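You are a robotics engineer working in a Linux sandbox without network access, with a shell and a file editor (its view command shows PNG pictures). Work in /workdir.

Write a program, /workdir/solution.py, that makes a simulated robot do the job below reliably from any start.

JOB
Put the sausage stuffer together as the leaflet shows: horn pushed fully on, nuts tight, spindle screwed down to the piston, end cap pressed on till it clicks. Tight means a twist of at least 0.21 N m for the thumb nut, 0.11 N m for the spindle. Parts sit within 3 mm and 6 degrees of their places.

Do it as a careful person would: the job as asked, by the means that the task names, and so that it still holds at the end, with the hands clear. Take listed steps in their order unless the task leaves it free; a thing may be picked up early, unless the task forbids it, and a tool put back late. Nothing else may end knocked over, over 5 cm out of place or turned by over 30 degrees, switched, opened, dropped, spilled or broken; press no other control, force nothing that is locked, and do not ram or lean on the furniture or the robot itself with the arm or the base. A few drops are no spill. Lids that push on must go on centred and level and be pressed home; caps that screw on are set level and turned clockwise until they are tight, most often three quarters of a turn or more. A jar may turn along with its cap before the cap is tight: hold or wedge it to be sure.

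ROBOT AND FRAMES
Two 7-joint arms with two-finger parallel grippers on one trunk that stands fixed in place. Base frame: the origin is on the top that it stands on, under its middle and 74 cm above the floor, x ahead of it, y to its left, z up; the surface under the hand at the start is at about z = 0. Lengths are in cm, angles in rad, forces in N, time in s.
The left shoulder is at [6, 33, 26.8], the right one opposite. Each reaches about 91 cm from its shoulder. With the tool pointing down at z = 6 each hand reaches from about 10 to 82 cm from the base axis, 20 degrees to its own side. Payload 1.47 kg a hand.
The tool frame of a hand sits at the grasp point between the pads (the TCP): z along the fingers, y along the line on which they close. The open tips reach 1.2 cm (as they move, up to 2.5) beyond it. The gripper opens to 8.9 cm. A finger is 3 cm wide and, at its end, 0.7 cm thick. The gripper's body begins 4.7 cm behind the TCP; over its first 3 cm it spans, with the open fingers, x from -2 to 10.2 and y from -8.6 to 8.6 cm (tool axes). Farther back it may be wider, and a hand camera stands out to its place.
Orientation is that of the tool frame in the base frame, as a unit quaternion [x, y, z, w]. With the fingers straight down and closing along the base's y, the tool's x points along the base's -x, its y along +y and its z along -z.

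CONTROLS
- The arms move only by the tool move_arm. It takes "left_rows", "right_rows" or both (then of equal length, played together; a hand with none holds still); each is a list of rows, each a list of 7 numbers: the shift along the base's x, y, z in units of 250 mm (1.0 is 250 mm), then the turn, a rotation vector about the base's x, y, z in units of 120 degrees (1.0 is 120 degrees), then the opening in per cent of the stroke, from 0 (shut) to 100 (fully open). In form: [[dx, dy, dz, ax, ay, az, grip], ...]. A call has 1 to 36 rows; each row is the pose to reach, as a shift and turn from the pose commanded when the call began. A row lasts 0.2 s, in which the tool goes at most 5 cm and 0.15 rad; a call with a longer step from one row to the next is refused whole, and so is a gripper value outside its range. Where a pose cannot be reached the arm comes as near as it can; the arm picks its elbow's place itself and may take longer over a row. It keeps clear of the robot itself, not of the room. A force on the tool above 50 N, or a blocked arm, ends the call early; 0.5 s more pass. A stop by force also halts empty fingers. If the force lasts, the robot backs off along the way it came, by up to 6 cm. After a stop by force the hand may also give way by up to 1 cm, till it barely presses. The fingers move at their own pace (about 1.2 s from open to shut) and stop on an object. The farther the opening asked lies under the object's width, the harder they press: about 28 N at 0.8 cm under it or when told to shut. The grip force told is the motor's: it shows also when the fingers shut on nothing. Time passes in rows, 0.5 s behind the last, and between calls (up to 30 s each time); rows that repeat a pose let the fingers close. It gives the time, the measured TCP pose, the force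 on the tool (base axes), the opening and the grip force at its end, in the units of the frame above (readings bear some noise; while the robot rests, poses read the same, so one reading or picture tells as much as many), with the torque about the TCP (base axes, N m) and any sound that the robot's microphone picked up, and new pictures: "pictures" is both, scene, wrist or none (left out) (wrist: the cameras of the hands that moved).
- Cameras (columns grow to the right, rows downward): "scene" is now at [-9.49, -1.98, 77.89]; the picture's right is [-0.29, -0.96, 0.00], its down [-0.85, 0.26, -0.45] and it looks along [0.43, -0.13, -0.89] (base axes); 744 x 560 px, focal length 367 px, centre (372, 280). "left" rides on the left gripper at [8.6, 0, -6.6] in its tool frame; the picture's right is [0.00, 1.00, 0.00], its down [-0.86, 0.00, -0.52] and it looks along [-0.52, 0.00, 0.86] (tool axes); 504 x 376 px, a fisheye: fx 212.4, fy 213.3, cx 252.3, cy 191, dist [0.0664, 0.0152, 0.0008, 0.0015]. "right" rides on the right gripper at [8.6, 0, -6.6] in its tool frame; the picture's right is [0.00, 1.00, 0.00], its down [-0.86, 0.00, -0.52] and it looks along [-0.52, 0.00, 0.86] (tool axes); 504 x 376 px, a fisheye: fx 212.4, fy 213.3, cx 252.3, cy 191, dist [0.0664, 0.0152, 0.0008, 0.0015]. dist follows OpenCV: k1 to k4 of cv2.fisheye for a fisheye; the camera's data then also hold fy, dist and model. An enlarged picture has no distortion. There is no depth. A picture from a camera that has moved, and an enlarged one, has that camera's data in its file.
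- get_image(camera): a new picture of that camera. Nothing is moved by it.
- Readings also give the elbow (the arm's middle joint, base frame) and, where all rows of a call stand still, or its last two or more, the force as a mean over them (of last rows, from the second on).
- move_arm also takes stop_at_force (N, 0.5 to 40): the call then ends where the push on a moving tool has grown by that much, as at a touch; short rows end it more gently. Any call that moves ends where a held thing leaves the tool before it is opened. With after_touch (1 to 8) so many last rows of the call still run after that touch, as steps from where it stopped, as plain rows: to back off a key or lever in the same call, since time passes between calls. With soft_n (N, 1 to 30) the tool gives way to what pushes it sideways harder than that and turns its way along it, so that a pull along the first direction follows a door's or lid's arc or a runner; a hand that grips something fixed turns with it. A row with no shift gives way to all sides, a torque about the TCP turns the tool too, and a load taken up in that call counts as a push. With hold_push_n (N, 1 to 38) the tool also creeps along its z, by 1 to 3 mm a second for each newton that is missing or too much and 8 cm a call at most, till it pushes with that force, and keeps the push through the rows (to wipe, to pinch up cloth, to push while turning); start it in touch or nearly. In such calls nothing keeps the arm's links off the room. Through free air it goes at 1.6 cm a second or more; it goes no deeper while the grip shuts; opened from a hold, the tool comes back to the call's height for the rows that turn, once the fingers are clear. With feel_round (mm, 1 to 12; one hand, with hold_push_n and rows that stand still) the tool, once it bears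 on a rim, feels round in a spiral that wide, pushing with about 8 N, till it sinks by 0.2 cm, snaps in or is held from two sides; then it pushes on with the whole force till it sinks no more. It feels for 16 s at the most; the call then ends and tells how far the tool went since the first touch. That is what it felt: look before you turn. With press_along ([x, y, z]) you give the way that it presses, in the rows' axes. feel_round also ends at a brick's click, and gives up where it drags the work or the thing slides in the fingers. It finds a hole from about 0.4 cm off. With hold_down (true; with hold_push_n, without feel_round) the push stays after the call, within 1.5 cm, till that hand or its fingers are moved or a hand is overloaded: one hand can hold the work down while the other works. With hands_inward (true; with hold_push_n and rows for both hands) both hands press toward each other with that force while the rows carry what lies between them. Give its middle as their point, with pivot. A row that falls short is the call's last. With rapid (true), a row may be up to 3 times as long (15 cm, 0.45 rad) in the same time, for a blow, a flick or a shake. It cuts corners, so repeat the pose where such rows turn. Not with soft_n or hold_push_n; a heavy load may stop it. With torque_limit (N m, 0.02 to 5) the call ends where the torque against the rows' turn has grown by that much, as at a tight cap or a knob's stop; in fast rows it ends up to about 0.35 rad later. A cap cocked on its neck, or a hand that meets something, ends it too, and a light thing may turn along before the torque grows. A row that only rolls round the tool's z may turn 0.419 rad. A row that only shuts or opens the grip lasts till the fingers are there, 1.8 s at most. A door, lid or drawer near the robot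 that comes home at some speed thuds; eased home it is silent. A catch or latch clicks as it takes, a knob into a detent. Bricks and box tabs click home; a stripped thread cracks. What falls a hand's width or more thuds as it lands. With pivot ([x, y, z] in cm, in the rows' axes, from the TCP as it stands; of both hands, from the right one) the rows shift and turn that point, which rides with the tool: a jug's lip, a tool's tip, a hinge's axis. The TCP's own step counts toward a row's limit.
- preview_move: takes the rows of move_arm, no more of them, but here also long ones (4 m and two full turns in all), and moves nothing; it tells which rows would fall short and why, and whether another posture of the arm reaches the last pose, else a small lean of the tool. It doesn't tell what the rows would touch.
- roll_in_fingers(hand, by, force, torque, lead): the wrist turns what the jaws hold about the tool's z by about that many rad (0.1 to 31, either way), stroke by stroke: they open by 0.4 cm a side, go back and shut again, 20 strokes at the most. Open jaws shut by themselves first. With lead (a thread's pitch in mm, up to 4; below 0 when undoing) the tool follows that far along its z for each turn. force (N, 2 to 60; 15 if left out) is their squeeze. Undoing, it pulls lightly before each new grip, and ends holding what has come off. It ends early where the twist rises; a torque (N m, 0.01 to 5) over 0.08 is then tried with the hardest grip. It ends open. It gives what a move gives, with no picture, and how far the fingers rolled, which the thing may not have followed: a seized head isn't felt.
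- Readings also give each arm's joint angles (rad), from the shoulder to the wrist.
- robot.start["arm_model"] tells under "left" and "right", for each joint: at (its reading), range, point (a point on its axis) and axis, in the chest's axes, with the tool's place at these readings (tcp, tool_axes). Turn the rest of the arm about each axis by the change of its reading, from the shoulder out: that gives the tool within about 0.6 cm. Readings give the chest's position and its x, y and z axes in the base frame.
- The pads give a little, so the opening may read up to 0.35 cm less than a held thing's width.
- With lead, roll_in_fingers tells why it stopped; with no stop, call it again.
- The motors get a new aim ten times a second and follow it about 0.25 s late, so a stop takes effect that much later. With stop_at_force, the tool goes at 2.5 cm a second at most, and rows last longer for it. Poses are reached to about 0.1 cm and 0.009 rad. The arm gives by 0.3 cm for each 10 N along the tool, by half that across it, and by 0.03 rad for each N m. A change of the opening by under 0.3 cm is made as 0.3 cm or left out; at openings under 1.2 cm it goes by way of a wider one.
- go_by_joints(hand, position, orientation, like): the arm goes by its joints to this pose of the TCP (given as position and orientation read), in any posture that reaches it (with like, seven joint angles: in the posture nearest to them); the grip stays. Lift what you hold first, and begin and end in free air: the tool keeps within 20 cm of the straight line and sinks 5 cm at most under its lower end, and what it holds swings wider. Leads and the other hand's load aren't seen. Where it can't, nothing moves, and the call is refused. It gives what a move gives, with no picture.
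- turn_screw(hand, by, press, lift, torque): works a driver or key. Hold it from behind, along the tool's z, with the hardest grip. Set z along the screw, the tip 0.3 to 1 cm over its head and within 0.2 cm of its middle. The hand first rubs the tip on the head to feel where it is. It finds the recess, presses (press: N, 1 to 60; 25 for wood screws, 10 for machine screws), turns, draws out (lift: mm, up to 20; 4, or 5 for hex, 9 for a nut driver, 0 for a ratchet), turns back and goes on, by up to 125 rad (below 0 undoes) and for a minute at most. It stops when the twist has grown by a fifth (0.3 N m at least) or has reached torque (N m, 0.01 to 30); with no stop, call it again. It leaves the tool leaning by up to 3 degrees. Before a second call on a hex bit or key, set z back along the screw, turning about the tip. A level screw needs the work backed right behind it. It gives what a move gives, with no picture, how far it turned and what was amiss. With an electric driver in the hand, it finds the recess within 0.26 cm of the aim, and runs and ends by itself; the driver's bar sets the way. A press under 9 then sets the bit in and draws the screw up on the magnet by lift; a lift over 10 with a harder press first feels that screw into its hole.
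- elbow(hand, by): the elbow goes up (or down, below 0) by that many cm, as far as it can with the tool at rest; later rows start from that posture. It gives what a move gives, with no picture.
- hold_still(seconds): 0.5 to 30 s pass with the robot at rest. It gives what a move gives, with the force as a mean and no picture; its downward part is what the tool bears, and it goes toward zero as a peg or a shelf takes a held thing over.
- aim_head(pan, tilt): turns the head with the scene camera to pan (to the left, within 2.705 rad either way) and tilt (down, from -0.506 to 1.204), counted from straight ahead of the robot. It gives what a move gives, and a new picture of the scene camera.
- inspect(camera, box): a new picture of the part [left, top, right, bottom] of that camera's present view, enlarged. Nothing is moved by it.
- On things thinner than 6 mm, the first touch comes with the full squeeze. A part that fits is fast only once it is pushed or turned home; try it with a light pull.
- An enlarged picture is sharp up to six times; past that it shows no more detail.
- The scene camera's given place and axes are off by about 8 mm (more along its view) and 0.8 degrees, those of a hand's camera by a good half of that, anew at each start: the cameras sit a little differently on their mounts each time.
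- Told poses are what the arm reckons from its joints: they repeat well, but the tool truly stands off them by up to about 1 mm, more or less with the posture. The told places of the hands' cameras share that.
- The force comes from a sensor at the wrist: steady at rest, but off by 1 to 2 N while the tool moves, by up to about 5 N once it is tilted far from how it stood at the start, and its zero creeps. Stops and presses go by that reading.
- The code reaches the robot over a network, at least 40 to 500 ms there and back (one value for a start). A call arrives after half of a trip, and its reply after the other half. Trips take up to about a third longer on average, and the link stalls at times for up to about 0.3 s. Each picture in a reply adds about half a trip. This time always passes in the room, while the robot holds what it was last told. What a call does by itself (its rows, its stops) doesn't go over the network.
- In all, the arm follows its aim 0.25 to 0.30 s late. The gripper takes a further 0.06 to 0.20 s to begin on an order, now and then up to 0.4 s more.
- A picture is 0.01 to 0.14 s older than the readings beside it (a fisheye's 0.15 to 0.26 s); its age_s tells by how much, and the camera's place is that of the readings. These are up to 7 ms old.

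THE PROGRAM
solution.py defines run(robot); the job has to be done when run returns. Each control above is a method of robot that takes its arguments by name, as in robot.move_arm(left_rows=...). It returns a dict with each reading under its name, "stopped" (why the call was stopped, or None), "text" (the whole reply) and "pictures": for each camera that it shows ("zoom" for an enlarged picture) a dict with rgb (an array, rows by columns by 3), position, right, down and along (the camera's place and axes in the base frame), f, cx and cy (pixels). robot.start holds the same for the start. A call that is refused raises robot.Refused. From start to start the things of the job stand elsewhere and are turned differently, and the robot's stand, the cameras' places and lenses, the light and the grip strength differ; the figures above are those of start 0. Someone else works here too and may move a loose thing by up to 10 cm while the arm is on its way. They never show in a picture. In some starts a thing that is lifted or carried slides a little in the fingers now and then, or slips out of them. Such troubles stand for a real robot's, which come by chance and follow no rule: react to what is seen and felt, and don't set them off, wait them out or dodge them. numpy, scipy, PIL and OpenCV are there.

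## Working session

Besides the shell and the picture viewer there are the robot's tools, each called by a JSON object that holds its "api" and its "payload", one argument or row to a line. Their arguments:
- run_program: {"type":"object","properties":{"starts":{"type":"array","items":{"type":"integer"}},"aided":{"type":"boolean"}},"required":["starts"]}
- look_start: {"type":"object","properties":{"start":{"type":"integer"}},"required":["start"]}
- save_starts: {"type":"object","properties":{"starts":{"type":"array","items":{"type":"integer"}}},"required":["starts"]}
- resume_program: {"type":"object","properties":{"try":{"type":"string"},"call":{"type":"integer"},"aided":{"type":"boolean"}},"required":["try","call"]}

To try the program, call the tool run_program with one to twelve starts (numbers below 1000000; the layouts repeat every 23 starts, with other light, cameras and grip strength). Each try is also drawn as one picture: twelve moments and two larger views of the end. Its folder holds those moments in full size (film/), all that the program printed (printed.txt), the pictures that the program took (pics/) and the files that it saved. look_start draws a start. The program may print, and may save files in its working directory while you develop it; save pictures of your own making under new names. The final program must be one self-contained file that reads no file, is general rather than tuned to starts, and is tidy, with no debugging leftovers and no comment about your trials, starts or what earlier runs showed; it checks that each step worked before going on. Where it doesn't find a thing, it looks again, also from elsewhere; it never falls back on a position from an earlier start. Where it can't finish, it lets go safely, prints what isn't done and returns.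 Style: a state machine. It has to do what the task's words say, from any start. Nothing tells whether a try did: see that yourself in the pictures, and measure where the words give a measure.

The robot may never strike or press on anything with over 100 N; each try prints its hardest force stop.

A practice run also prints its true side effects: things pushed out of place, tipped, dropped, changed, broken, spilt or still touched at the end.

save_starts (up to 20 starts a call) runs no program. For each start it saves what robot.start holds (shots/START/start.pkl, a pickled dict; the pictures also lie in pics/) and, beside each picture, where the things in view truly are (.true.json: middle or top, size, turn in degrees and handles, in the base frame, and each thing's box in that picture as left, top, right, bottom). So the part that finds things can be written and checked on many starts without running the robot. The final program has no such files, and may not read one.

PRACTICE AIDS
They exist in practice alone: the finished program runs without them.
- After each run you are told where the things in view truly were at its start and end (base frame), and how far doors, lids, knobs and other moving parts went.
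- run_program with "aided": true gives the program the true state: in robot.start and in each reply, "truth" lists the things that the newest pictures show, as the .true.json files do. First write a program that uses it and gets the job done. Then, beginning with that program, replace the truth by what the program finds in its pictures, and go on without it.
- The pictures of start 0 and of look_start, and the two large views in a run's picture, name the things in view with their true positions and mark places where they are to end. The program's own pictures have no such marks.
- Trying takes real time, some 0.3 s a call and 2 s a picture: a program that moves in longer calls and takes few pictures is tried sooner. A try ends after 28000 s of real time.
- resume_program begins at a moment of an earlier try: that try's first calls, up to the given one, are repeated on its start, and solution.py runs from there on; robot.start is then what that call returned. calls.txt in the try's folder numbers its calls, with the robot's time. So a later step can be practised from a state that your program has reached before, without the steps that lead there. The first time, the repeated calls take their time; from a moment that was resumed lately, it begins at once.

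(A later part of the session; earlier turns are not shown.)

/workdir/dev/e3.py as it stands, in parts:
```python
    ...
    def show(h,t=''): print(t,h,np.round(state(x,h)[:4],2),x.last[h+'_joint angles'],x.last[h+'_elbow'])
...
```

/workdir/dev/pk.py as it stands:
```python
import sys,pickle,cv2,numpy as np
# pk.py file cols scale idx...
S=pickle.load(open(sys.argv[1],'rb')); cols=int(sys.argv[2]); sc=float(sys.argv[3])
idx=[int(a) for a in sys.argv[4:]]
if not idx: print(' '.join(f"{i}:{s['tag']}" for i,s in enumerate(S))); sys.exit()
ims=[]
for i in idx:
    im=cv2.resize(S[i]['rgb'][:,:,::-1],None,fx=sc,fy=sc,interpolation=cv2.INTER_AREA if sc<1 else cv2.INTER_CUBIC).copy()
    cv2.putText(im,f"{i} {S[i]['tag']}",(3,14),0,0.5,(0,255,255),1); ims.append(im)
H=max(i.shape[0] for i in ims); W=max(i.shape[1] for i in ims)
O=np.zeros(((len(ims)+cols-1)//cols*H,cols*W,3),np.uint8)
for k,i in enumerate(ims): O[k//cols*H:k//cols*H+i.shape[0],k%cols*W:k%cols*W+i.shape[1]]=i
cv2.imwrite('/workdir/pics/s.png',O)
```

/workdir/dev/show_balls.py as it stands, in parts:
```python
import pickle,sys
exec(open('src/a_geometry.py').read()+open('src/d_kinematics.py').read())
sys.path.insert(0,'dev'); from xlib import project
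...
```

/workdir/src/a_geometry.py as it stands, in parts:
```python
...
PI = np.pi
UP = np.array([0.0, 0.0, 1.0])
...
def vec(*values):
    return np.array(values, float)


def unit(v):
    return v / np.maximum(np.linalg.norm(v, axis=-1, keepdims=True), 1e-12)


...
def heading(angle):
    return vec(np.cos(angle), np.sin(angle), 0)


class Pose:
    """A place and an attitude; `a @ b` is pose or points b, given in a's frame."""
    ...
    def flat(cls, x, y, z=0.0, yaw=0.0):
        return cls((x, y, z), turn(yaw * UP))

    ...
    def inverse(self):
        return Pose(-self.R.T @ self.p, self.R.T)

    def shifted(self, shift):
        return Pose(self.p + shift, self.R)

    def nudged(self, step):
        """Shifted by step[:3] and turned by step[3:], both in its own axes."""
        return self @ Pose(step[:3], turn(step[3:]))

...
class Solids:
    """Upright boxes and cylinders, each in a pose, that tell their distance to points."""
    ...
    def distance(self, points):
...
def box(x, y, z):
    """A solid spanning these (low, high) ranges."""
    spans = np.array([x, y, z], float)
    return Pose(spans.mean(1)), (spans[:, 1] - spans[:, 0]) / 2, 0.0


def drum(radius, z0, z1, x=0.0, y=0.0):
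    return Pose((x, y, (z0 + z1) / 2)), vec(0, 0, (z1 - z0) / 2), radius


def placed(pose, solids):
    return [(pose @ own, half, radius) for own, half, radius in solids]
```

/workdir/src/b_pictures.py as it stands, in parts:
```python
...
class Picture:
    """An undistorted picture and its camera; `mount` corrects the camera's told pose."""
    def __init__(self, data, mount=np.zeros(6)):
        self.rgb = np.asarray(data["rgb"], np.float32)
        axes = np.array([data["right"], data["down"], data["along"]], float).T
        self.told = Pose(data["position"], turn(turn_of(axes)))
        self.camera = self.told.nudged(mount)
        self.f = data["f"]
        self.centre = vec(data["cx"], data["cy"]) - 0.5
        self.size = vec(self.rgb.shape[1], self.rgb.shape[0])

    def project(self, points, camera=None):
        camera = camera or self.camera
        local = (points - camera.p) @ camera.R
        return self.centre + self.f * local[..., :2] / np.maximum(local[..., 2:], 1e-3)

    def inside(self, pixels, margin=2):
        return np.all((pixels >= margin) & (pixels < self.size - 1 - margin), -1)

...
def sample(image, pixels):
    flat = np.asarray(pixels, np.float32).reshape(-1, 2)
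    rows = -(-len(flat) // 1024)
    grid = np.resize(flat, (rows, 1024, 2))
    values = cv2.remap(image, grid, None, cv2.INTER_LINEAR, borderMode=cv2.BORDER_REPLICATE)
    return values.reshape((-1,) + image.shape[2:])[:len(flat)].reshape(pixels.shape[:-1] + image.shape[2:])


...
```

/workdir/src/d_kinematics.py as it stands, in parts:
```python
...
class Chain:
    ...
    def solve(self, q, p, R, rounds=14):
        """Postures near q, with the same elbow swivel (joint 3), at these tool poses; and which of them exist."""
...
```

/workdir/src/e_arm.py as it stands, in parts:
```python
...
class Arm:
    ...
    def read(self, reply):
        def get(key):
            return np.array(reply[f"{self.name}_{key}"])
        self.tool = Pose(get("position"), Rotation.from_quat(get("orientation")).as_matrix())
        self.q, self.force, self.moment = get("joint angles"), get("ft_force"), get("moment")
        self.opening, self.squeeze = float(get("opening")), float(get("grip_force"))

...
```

View /workdir/pics/s.png

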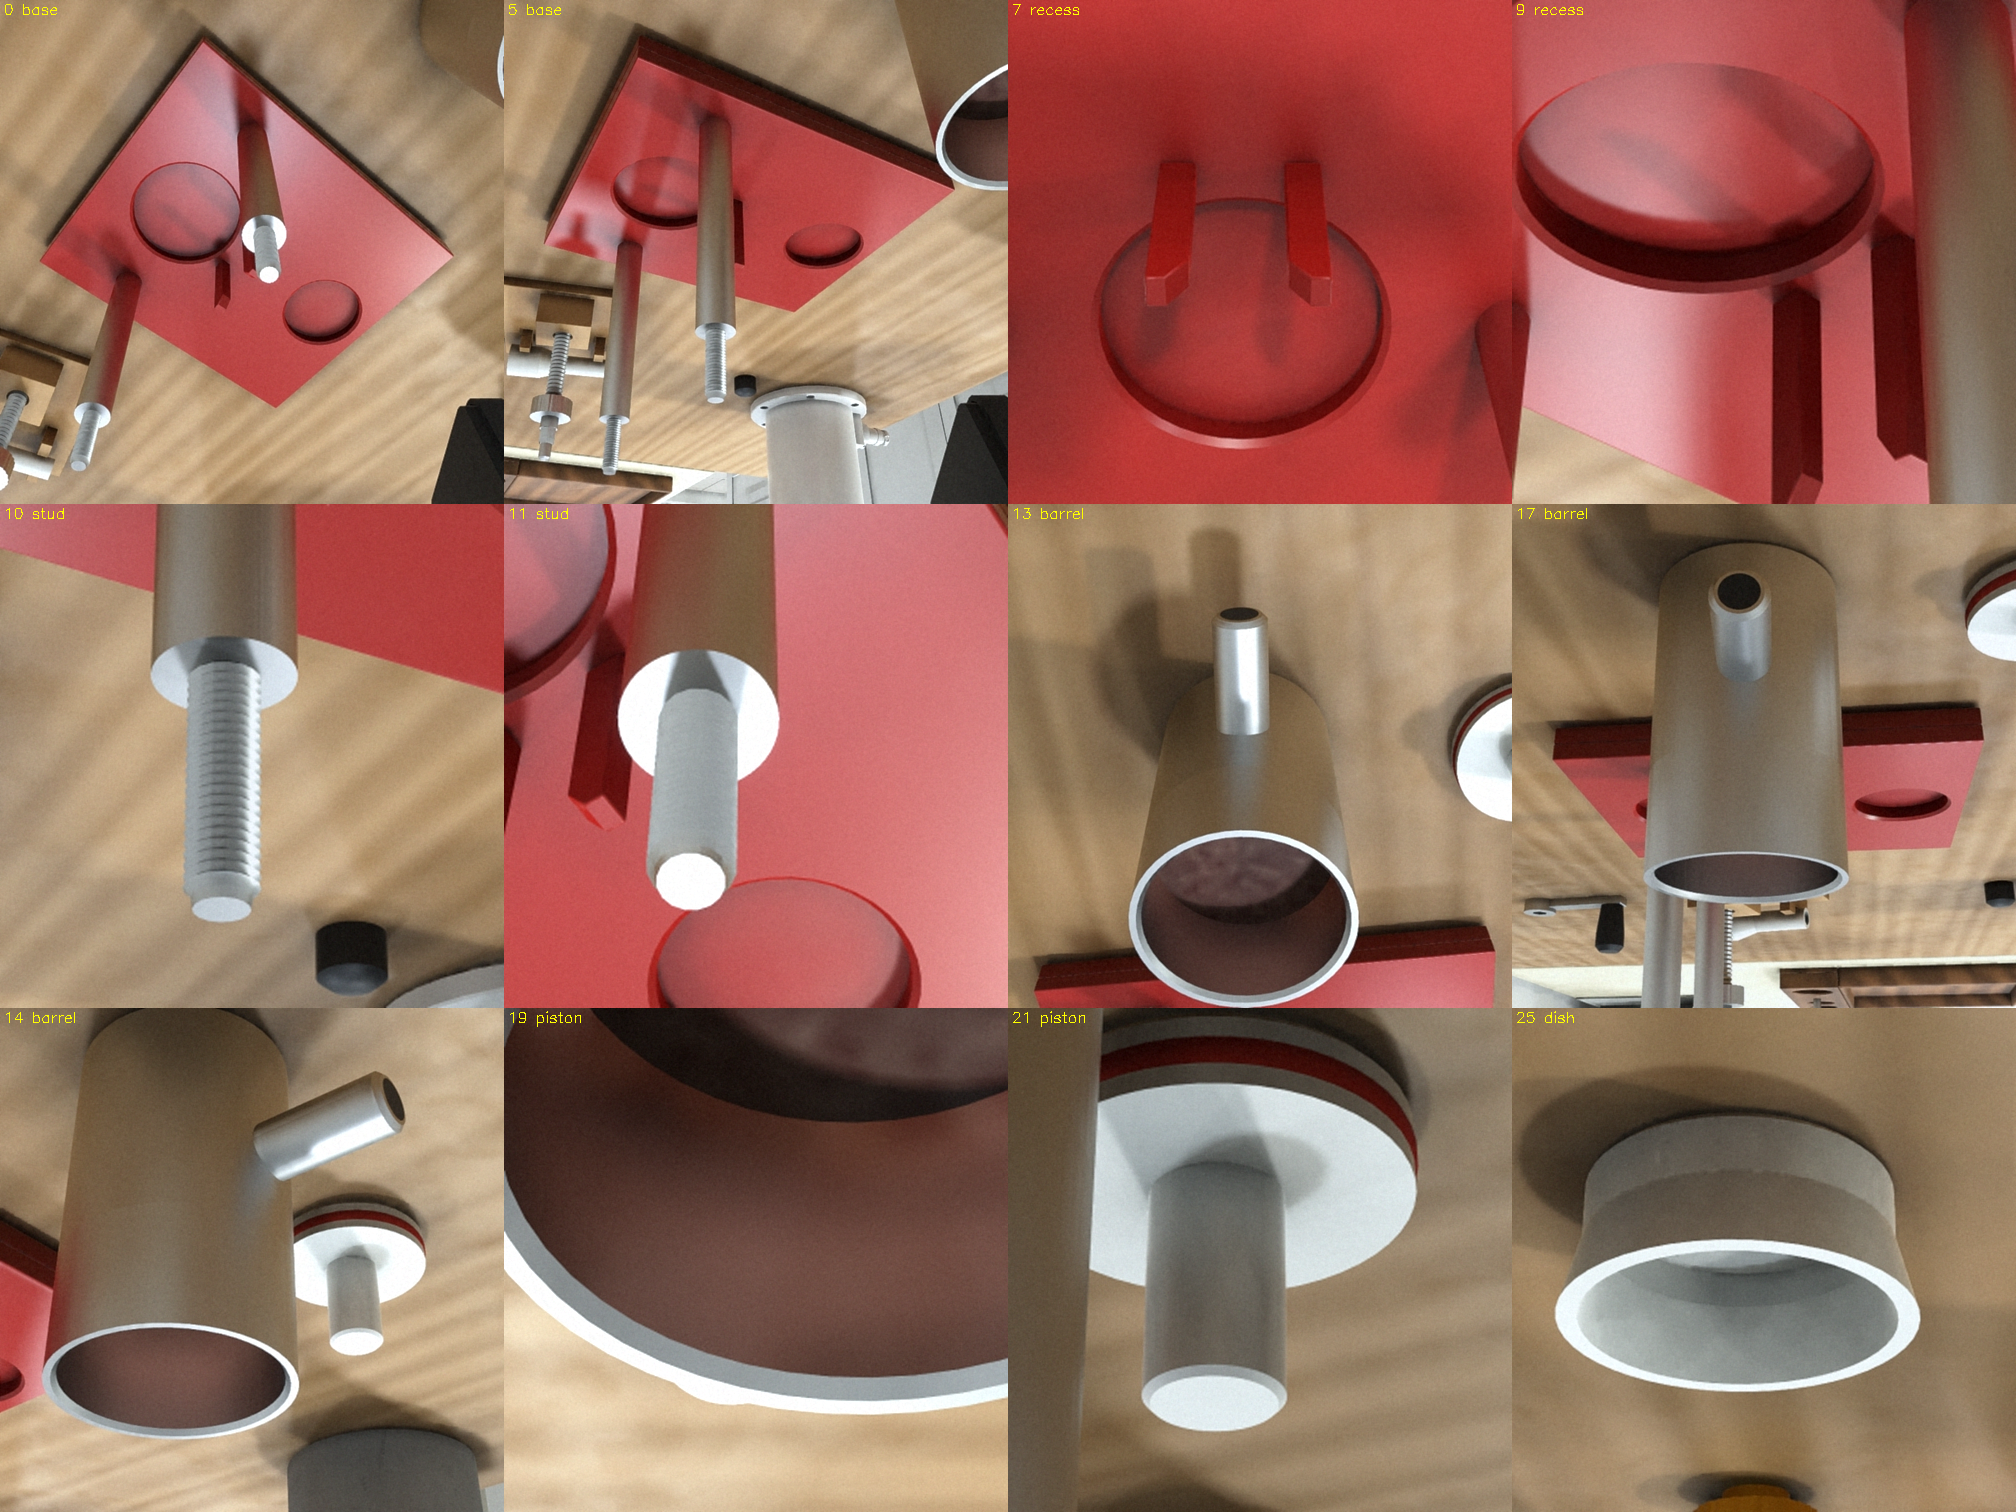

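```bash
cd /workdir; python3 dev/pk.py runs/008_start4/shots.pkl 4 1 39 42 44 47 48 50 51 54 55 58 30 28
```

```text
(no output)
```

View /workdir/pics/s.png

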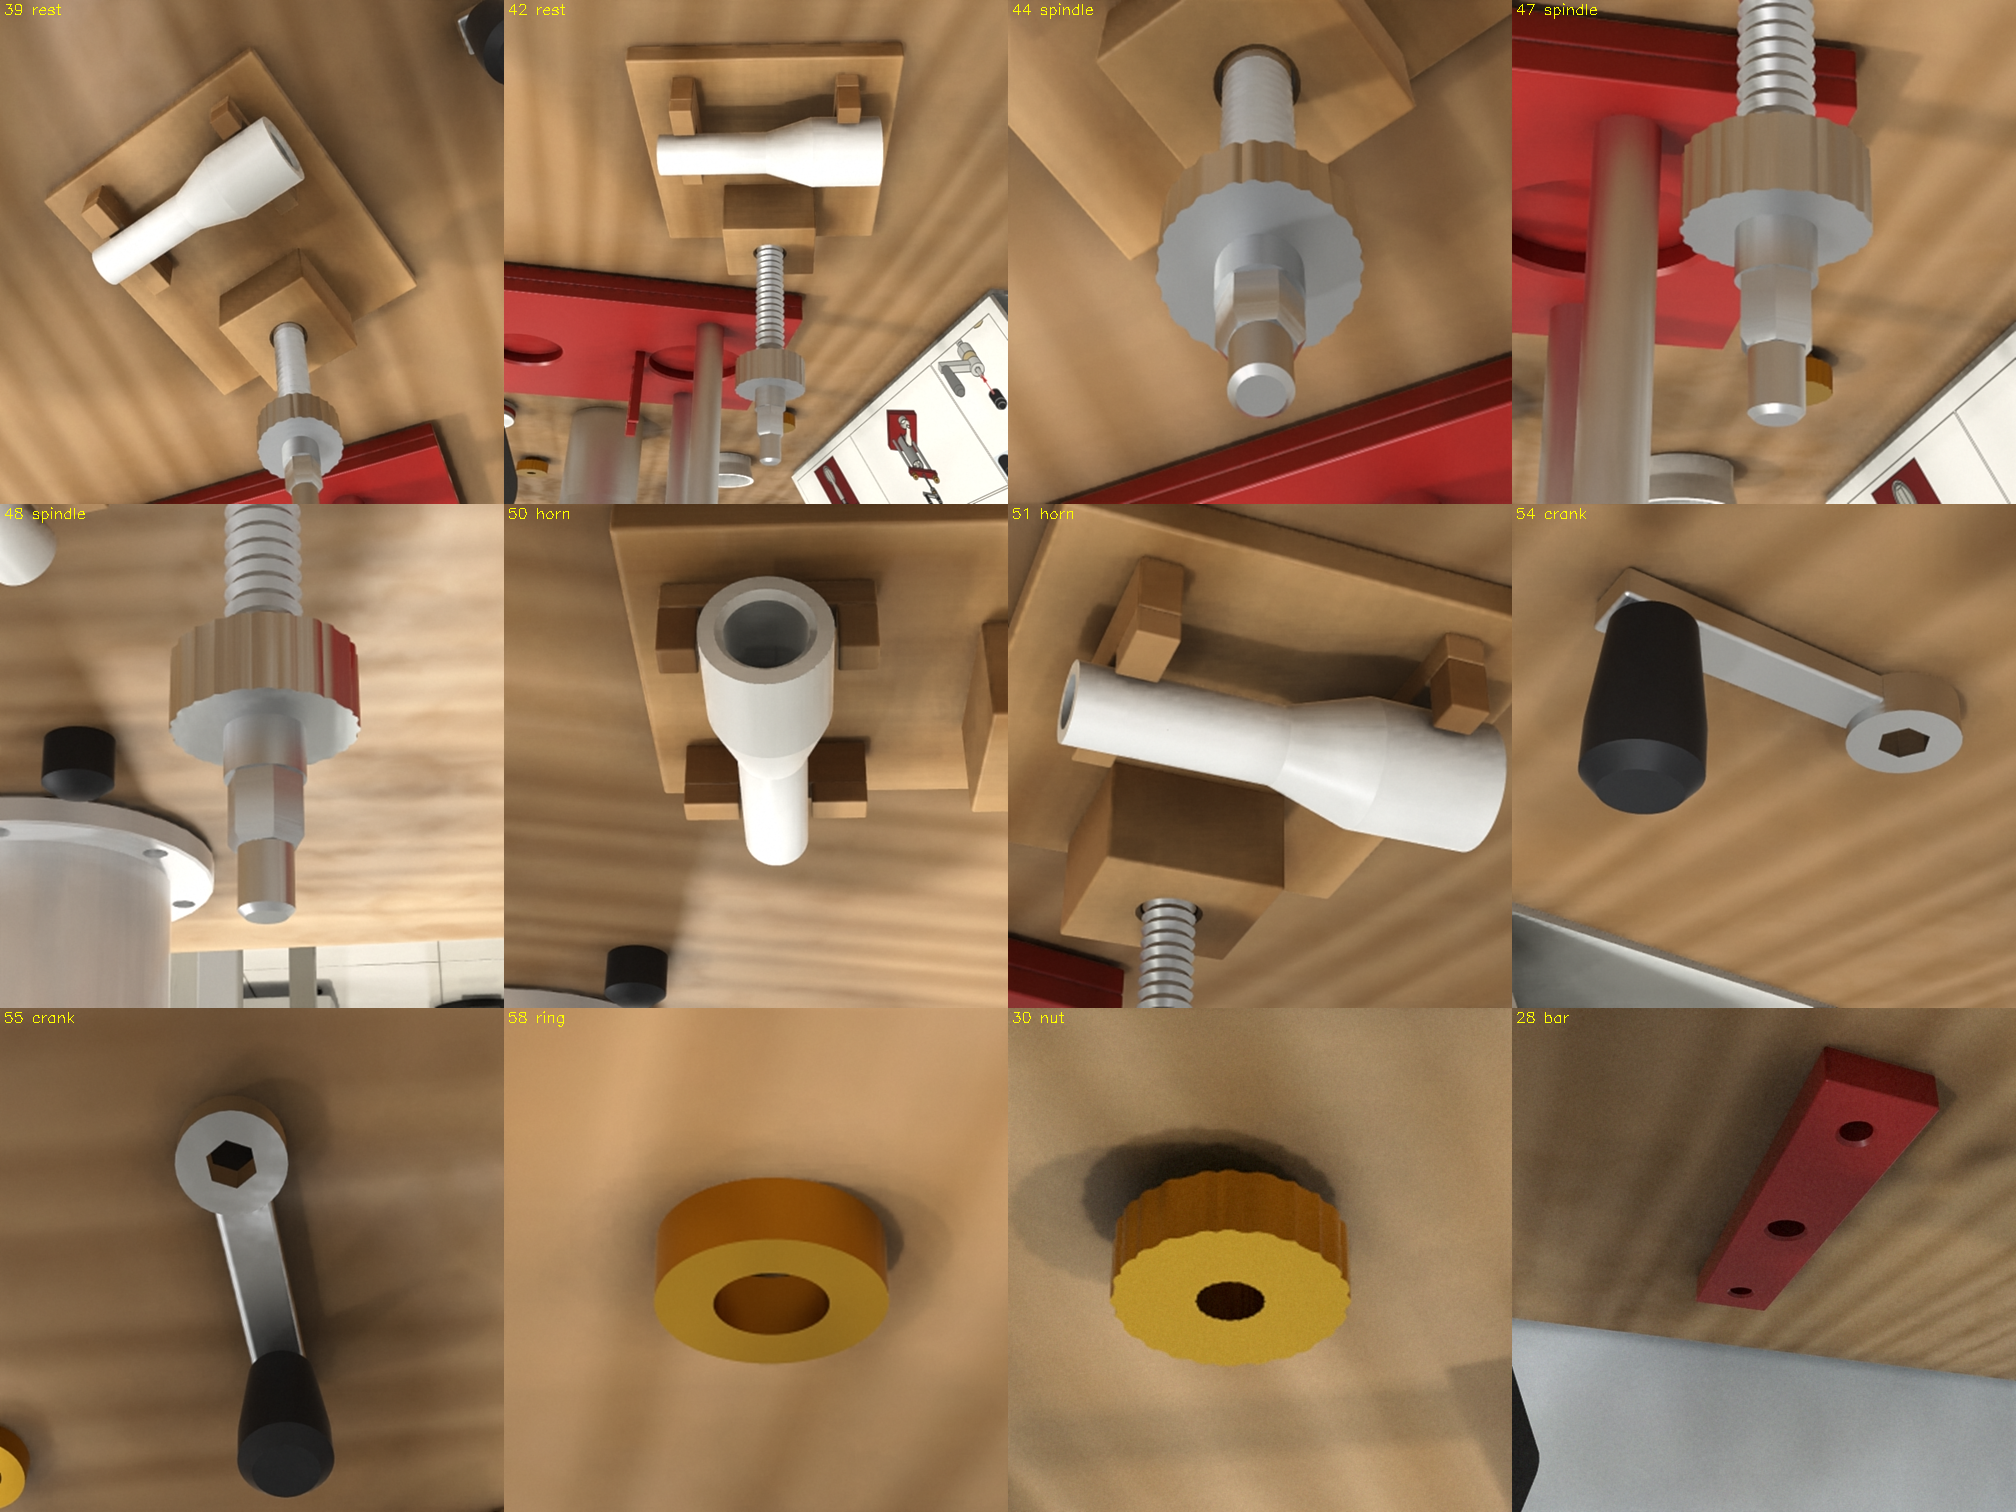

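```bash
cd /workdir; cat >> src/b_pictures.py <<'E'


# ------------------------------------------------------- outlines and fitting

def circle(radius, z, x=0.0, y=0.0, count=40):
    angle = (np.arange(count) + 0.5) * 2 * PI / count
    out = np.stack([np.cos(angle), np.sin(angle), 0 * angle], 1)
    return vec(x, y, z) + radius * out, np.cross(UP, out)


def line(a, b, count=12):
    a, b = np.array(a, float), np.array(b, float)
    share = (np.arange(count)[:, None] + 1) / (count + 1)
    return a + share * (b - a), np.tile(unit(b - a), (count, 1))


def polygon(corners, z, count=12):
    corners = [(*corner, z) for corner in corners]
    sides = [line(a, b, count) for a, b in zip(corners, corners[1:] + corners[:1])]
    return np.concatenate([p for p, _ in sides]), np.concatenate([t for _, t in sides])


def moved(pose, edge):
    return pose @ edge[0], edge[1] @ pose.R.T


class Flank:
    """The two sides of a cone frustum as they show from an eye; the cone stands on the z axis of `pose`."""

    def __init__(self, r0, z0, r1, z1, pose=Pose(), count=8):
        self.r0, self.z0, self.r1, self.z1, self.pose, self.count = r0, z0, r1, z1, pose, count

    def edge(self, eye):
        eye = self.pose.inverse() @ eye
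        radius_at_eye = self.r0 + (self.r1 - self.r0) * (eye[2] - self.z0) / (self.z1 - self.z0)
        spread = np.arccos(np.clip(radius_at_eye / max(np.hypot(*eye[:2]), 1e-6), -1, 1))
        outs = [heading(np.arctan2(eye[1], eye[0]) + side * spread) for side in (-1, 1)]
        sides = [line(out * self.r0 + self.z0 * UP, out * self.r1 + self.z1 * UP, self.count) for out in outs]
        return moved(self.pose, [np.concatenate(both) for both in zip(*sides)])


class Shape:
    """A rigid thing: the edges that show in pictures and the solids that fill it."""

    def __init__(self, edges, solids):
        self.edges, self.solids = edges, solids

    def outline(self, eye):
        edges = [edge.edge(eye) if isinstance(edge, Flank) else edge for edge in self.edges]
        return np.concatenate([p for p, _ in edges]), np.concatenate([t for _, t in edges])

    def bounds(self, margin=0.0):
        """Corners of the box round its edges."""
        points = self.outline(vec(30, 20, 50))[0]
        low, high = points.min(0) - margin, points.max(0) + margin
        return np.array([(x, y, z) for x in (low[0], high[0]) for y in (low[1], high[1]) for z in (low[2], high[2])])


RAY_STEPS = np.r_[0.12, 0.25, 0.45, np.arange(0.7, 6, 0.35), np.arange(6, 24, 0.6)]


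def hidden(points, eye, solids):
    """Which points lie behind a solid, as seen from the eye."""
    to_eye = eye - points
    steps = np.minimum(RAY_STEPS, np.linalg.norm(to_eye, axis=1)[:, None] - 1.0)
    return Solids(solids).distance(points[:, None] + steps[..., None] * unit(to_eye)[:, None]).min(1) < -0.03


def visible_outline(picture, shape, pose, screens=(), camera=None):
    """Points and tangents (in the shape's frame) of the edges that a picture should show."""
    camera = camera or picture.camera
    points, tangents = shape.outline(pose.inverse() @ camera.p)
    world = pose @ points
    shown = picture.inside(picture.project(world, camera), 4)
    shown &= ~hidden(world, camera.p, placed(pose, shape.solids) + list(screens))
    return points[shown], tangents[shown]


def across(picture, pose, points, tangents, camera=None):
    """Pixels of edge points and the unit directions across the edges there."""
    pixels = picture.project(pose @ points, camera)
    along = unit(picture.project(pose @ (points + 0.01 * tangents), camera) - pixels)
    return pixels, along[:, ::-1] * vec(-1, 1)


def find_edges(picture, pixels, normals, reach):
    """Offsets along the normals to the clearest step of colour within reach, and how clear it is (0 to 1)."""
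    offsets = np.arange(-reach - 1.5, reach + 1.6, 0.5)
    along = normals[:, ::-1] * vec(1, -1)
    grid = (pixels[:, None, None] + offsets[:, None, None] * normals[:, None, None]
            + np.linspace(-3, 3, 5)[:, None] * along[:, None, None])
    profile = sample(picture.smooth, grid).mean(2)
    slope = np.linalg.norm(profile[:, 4:] - profile[:, :-4], axis=-1) / 2
    offsets = offsets[3:-3]
    before, here, after = slope[:, :-2], slope[:, 1:-1], slope[:, 2:]
    peaks = np.where((here >= before) & (here > after), np.sqrt(here) * np.exp(-0.5 * (offsets / reach) ** 2), 0)
    rows, best = np.arange(len(pixels)), peaks.argmax(1)
    before, here, after = before[rows, best], here[rows, best], after[rows, best]
    shift = 0.25 * (before - after) / np.minimum(before - 2 * here + after, -1e-6)
    clarity = here ** 2 / (here ** 2 + picture.faint ** 2) * (peaks[rows, best] > 0)
    return offsets[best] + np.clip(shift, -0.5, 0.5), clarity
E
python3 - <<'E'
s=open('/workdir/src/b_pictures.py').read()
s=s.replace("""        self.size = vec(self.rgb.shape[1], self.rgb.shape[0])
""","""        self.size = vec(self.rgb.shape[1], self.rgb.shape[0])
        self.smooth = cv2.GaussianBlur(self.rgb, (0, 0), 0.8)
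        self.faint = 5.0
""")
open('/workdir/src/b_pictures.py','w').write(s)
E
cat > dev/measure.py <<'E'
import pickle,sys
for f in ('a_geometry','b_pictures'): exec(open(f'/workdir/src/{f}.py').read())
from scipy.optimize import least_squares
S=pickle.load(open('/workdir/runs/008_start4/shots.pkl','rb'))
try: MOUNT=pickle.load(open('/workdir/dev/mount4.pkl','rb'))
except Exception: MOUNT={'left':np.zeros(6),'right':np.zeros(6)}
def measure(idx,build,init,fixed=(),cal=False,reaches=(10,6,4,3,2,2),perview=0.0,quiet=False,S=S):
    """build(d)->(shape,pose)"""
    names=[k for k in init if k not in fixed]; pics=[Picture(S[i]) for i in idx]; n=len(names)
    x=np.r_[[init[k] for k in names],MOUNT['left'],MOUNT['right'],np.zeros(3*len(idx))]; x0=x.copy()
    def unpack(x):
        d=dict(init); d.update(zip(names,x)); sh,pose=build(d)
        cams=[p.told.nudged(x[n:n+6] if S[i]['hand']=='left' else x[n+6:n+12]).shifted(x[n+12+3*k:n+15+3*k]) for k,(p,i) in enumerate(zip(pics,idx))]
        return d,sh,pose,cams
    sig=np.r_[np.full(n,1.0),np.tile([.5,.5,.5,.01,.01,.01] if cal else [1e-5]*6,2),np.full(3*len(idx),max(perview,1e-5))]
    for reach in reaches:
        d,sh,pose,cams=unpack(x); marks=[]
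        for p,c in zip(pics,cams):
            P,T=sh.outline(pose.inverse()@c.p); W=pose@P
            m=p.inside(p.project(W,c),4)&~hidden(W,c.p,placed(pose,sh.solids))
            u,nn=across(p,pose,P[m],T[m],c); off,cl=find_edges(p,u,nn,reach)
            marks.append((m,u+off[:,None]*nn,nn,cl))
        def res(x):
            d,sh,pose,cams=unpack(x)
            return np.concatenate([np.sum((p.project(pose@sh.outline(pose.inverse()@c.p)[0][m],c)-t)*nn,1) for p,c,(m,t,nn,cl) in zip(pics,cams,marks)])
        cl=np.concatenate([m[3] for m in marks])
        r=res(x); J=np.stack([(res(x+1e-4*e)-r)/1e-4 if s>1e-4 else 0*r for e,s in zip(np.eye(len(x)),sig)],1); dx=np.zeros(len(x))
        for _ in range(6):
            rr=r+J@dx; w=cl/(1+(rr/(0.3*reach))**2)**2
            dx=-np.linalg.solve(J.T@(w[:,None]*J)+np.diag(1/sig**2),J.T@(w*r)+(x-x0)/sig**2)
        x=x+dx
    d,sh,pose,cams=unpack(x); r=res(x)
    if not quiet: print({k:round(float(d[k]),3) for k in names},'med',np.median(np.abs(r[cl>.5])).round(2),'inl',np.mean(np.abs(r)<1).round(2))
    if cal: MOUNT['left'],MOUNT['right']=x[n:n+6],x[n+6:n+12]; print('mount',x[n:n+12].round(4))
    if perview and not quiet: print('per view',x[n+12:].reshape(-1,3).std(0).round(3))
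    return d,sh,pose,cams,pics
def draw(out,sel=None,cols=4,sc=1.0,name='s'):
    d,sh,pose,cams,pics=out; ims=[]
    for k,(p,c) in enumerate(zip(pics,cams)):
        if sel is not None and k not in sel: continue
        im=cv2.resize(p.rgb[:,:,::-1].astype(np.uint8),None,fx=sc,fy=sc,interpolation=cv2.INTER_CUBIC).copy()
        P,T=visible_outline(p,sh,pose,camera=c)
        for u in p.project(pose@P,c): cv2.circle(im,tuple(int(v) for v in np.round(((u+.5)*sc-.5)*16)),12,(0,255,0),-1,cv2.LINE_AA,4)
        ims.append(im)
    while len(ims)%cols: ims.append(ims[0]*0)
    cv2.imwrite(f'/workdir/pics/{name}.png',np.vstack([np.hstack(ims[i:i+cols]) for i in range(0,len(ims),cols)]))
def ortho(i,frame,ax,lo,hi,k=30,grid=1.0,S=S):
    """view i rectified on the plane of frame's axes ax (2 idx) through its origin"""
    p=Picture(S[i],MOUNT[S[i]['hand']]); A,B=np.meshgrid(np.arange(lo[0],hi[0],1/k),np.arange(hi[1],lo[1],-1/k))
    P=np.zeros(A.shape+(3,)); P[...,ax[0]]=A; P[...,ax[1]]=B
    im=sample(p.rgb,p.project(frame@P))[:,:,::-1].astype(np.uint8).copy(); ov=im.copy()
    for v in np.arange(np.ceil(lo[0]),hi[0],grid): x=int(round((v-lo[0])*k)); cv2.line(ov,(x,0),(x,9999),(255,255,0) if v else (0,0,255),1); cv2.putText(im,f'{v:g}',(x+1,10),0,.35,(0,255,255),1)
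    for v in np.arange(np.ceil(lo[1]),hi[1],grid): y=int(round((hi[1]-v)*k)); cv2.line(ov,(0,y),(9999,y),(255,255,0) if v else (0,0,255),1); cv2.putText(im,f'{v:g}',(1,y-1),0,.35,(0,255,255),1)
    return cv2.addWeighted(im,.7,ov,.3,0)
E
cat > dev/m0.py <<'E'
exec(open('/workdir/dev/measure.py').read())
B=Pose.flat(29.3,4.2,1.5,np.radians(-93))
cv2.imwrite('pics/s.png',np.hstack([ortho(i,B,(0,1),(-9,-10.5),(9,10.5)) for i in (1,6,33)]))
E
python3 dev/m0.py
```

```text
(no output)
```

View /workdir/pics/s.png

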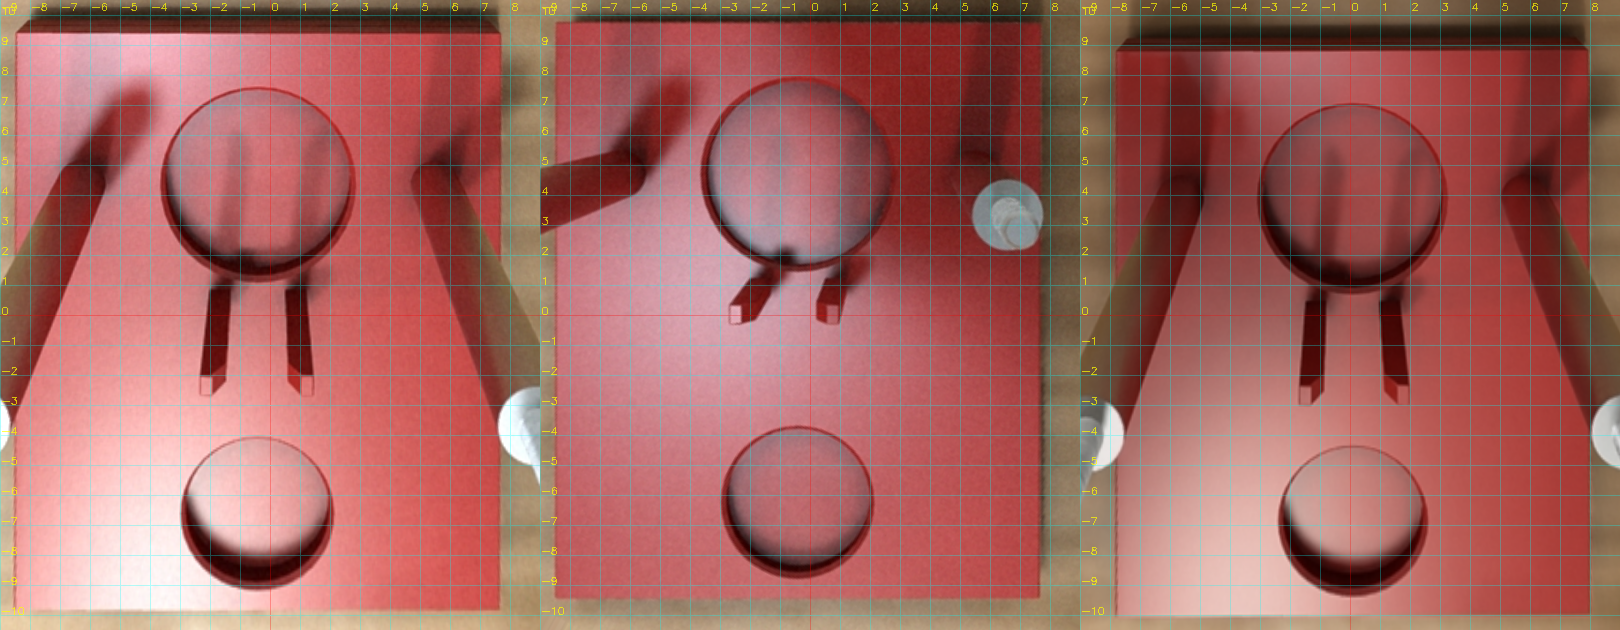

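```bash
cd /workdir; rm -f dev/mount4.pkl; cat > dev/m1.py <<'E'
exec(open('/workdir/dev/measure.py').read())
idx=list(range(7))+list(range(32,39))
def rect(w,h): return [(-w,-h),(w,-h),(w,h),(-w,h)]
def base(d):
    e=[polygon(rect(d['w'],d['h']),d['top'],20),circle(d['rb'],d['top'],0,d['yb']),circle(d['rd'],d['top'],0,d['yd'])]
    so=[box((-8,8),(-9.5,9.5),(0,d['top']-.02))]
    for s in(-1,1):
        x=s*d['px']
        so+=[drum(d['pr']-.02,0,d['sh']-.02,x,d['py']),drum(.38,0,15.3,x,d['py']),box((s*1.35-.35,s*1.35+.35),(.5,1.1),(0,6))]
        if d['more']: e+=[circle(d['pr'],d['sh'],x,d['py'],24),circle(d['tr'],d['tip'],x,d['py'],12),Flank(d['sr'],d['sh']+.3,d['sr'],15.2,Pose((x,d['py'],0)),6)]
    return Shape(e,so),Pose.flat(d['x'],d['y'],d['z'],d['a'])
I=dict(x=29.3,y=4.2,z=0,a=np.radians(-93),w=8,h=9.5,top=1.5,rb=3.2,yb=4.5,rd=2.5,yd=-6.4,px=5.8,py=4.5,pr=.8,sh=12.8,tr=.3,tip=15.8,sr=.4,more=0)
o=measure(idx,base,I,fixed=[k for k in I if k not in 'x y a top'.split()],cal=True,reaches=(20,14,8,4,3))
I.update(o[0]); o=measure(idx,base,I,fixed='z more px py pr sh tr tip sr w'.split(),cal=True,reaches=(4,3,2,2),perview=.03)
I.update(o[0]); I['more']=1
o=measure(idx,base,I,fixed='z more w'.split(),cal=True,reaches=(8,6,4,3,2,2),perview=.03)
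pickle.dump(MOUNT,open('dev/mount4.pkl','wb'))
draw(o,[0,3,5,8],sc=1)
E
time python3 dev/m1.py
```

```text
{'x': 29.284, 'y': 4.17, 'a': -1.618, 'top': 1.883} med 0.5 inl 0.72
mount [-4.0920e-01 -7.7000e-03 -1.0204e+00  6.3000e-03  1.0600e-02 -4.0000e-04
  9.1500e-02 -2.2000e-03 -1.4500e-02 -7.0000e-04  1.0000e-02 -4.5000e-03]
{'x': 29.262, 'y': 4.172, 'a': -1.618, 'h': 9.503, 'top': 1.919, 'rb': 3.216, 'yb': 4.527, 'rd': 2.523, 'yd': -6.31} med 0.15 inl 0.84
mount [-2.5340e-01 -1.5900e-02 -1.0555e+00  5.6000e-03  6.5000e-03 -1.2000e-03
  1.4830e-01 -3.4000e-03 -2.0300e-02 -9.0000e-04  8.2000e-03 -5.2000e-03]
per view [0.026 0.016 0.018]
{'x': 29.26, 'y': 4.181, 'a': -1.619, 'h': 9.5, 'top': 1.889, 'rb': 3.153, 'yb': 4.442, 'rd': 2.524, 'yd': -6.307, 'px': 5.822, 'py': 4.518, 'pr': 0.805, 'sh': 13.136, 'tr': 0.29, 'tip': 15.948, 'sr': 0.396} med 0.2 inl 0.87
mount [-1.7130e-01 -6.0000e-03 -1.0415e+00  6.3000e-03  4.2000e-03 -2.0000e-04
  2.4590e-01  2.0800e-02 -1.3400e-02  1.0000e-04  5.5000e-03 -4.1000e-03]
per view [0.024 0.014 0.018]
real	0m4.154s
user	0m5.419s
sys	0m0.354s
```

View /workdir/pics/s.png

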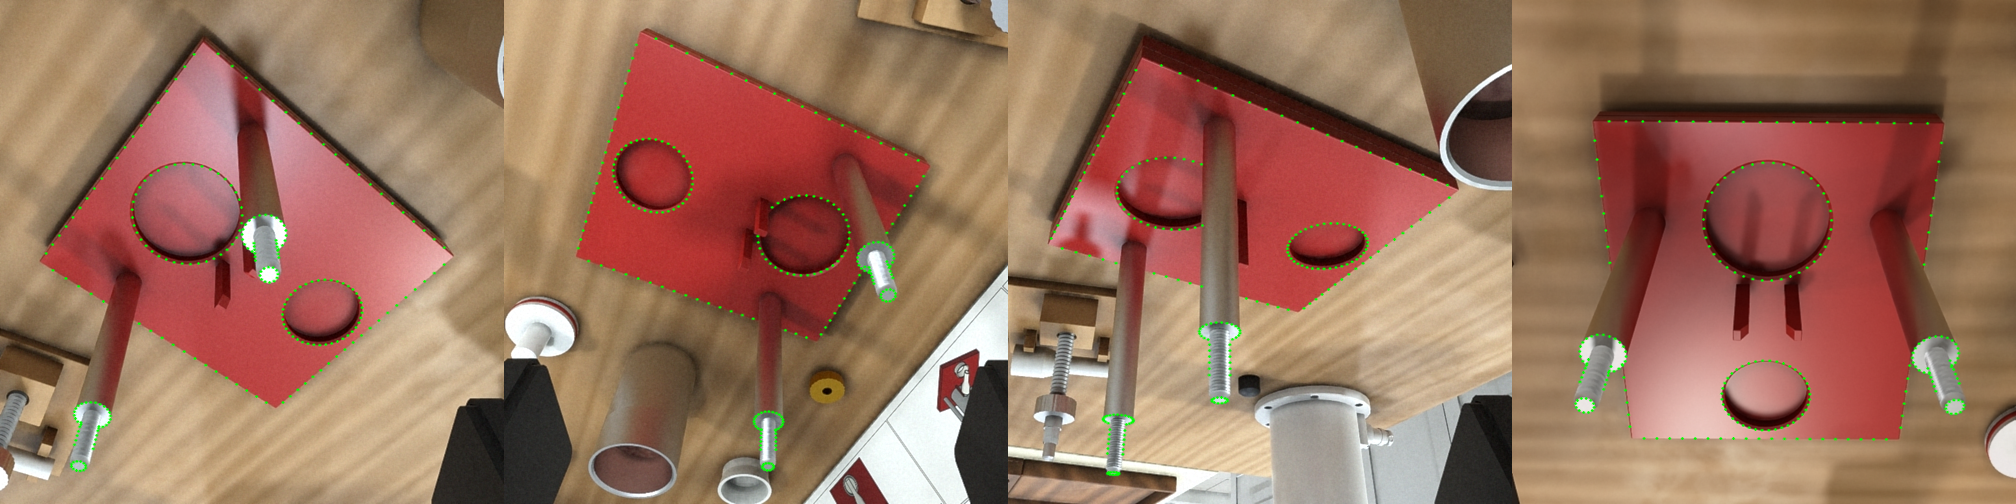

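```bash
cd /workdir; cat > dev/m2.py <<'E'
exec(open('/workdir/dev/m1.py').read().split("I=dict")[0])
I=dict(x=29.26,y=4.18,z=0.1,a=-1.619,w=8,h=9.5,top=1.8,rb=3.22,yb=4.5,rd=2.52,yd=-6.3,px=5.8,py=4.5,pr=.8,sh=13.0,tr=.3,tip=15.8,sr=.4,more=1)
o=measure(idx,base,I,fixed='more tip px'.split(),cal=True,reaches=(3,3,2,2,1.5),perview=.03)
o=measure(idx,base,I,fixed='more tip top sh px py yb yd'.split(),cal=True,reaches=(3,3,2,2,1.5),perview=.03)
pickle.dump(MOUNT,open('dev/mount4.pkl','wb'))
def side(i,x,y,half,z0,z1,k):
    c=Picture(S[i],MOUNT[S[i]['hand']]).camera.p
    a=np.arctan2(c[1]-y,c[0]-x)+PI/2
    return ortho(i,Pose.flat(x,y,0.05,a),(0,2),(-half,z0),(half,z1),k)
def pad(ims):
    H=max(i.shape[0] for i in ims); return np.hstack([np.pad(i,((0,H-i.shape[0]),(0,4),(0,0))) for i in ims])
B=Pose.flat(29.26,4.18,0.05,-1.619)
sp=B@vec(5.8,4.5,0)
cv2.imwrite('pics/s.png',np.vstack([pad([side(47,35.6,21.1,2,6.5,13,70),side(48,35.6,21.1,2,6.5,13,70),side(10,sp[0],sp[1],1.5,12,16.5,100),side(21,17.9,-11.7,3,-1.5,5,70),side(25,39.4,-23.7,3,-1.5,4,70)])[:455,:1700],
 pad([ortho(9,B@Pose((0,.85,0)),(0,2),(-3,0),(3,7),60),ortho(17,Pose.flat(27.7,-15,0.05,np.radians(-8))@Pose((0,-3,0)),(0,2),(-2,0),(2,7),60),ortho(51,Pose.flat(34.4,27.5,2.7,np.radians(-79)),(1,0),(-5,-3),(5,3),60),side(30,41.6,-9.2,2,-1,3,80),side(60,15.7,29.2,2,-1,3,80)])[:420,:1700]]))
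E
time python3 dev/m2.py
```

```text
{'x': 29.268, 'y': 4.179, 'z': 0.116, 'a': -1.62, 'w': 7.972, 'h': 9.463, 'top': 1.794, 'rb': 3.205, 'yb': 4.512, 'rd': 2.515, 'yd': -6.283, 'py': 4.502, 'pr': 0.802, 'sh': 12.998, 'tr': 0.289, 'sr': 0.396} med 0.17 inl 0.89
mount [-1.615e-01 -3.200e-03 -9.315e-01  6.400e-03  4.000e-03  1.000e-04
  2.553e-01  1.820e-02  9.740e-02  0.000e+00  5.100e-03 -3.900e-03]
per view [0.023 0.015 0.017]
{'x': 29.272, 'y': 4.179, 'z': 0.112, 'a': -1.62, 'w': 7.972, 'h': 9.465, 'rb': 3.205, 'rd': 2.51, 'pr': 0.803, 'tr': 0.29, 'sr': 0.396} med 0.17 inl 0.89
mount [-1.576e-01 -1.310e-02 -9.321e-01  6.100e-03  3.800e-03  2.000e-04
  2.556e-01  6.500e-03  9.710e-02 -4.000e-04  5.100e-03 -3.800e-03]
per view [0.023 0.015 0.016]
real	0m3.802s
user	0m4.736s
sys	0m0.302s
```

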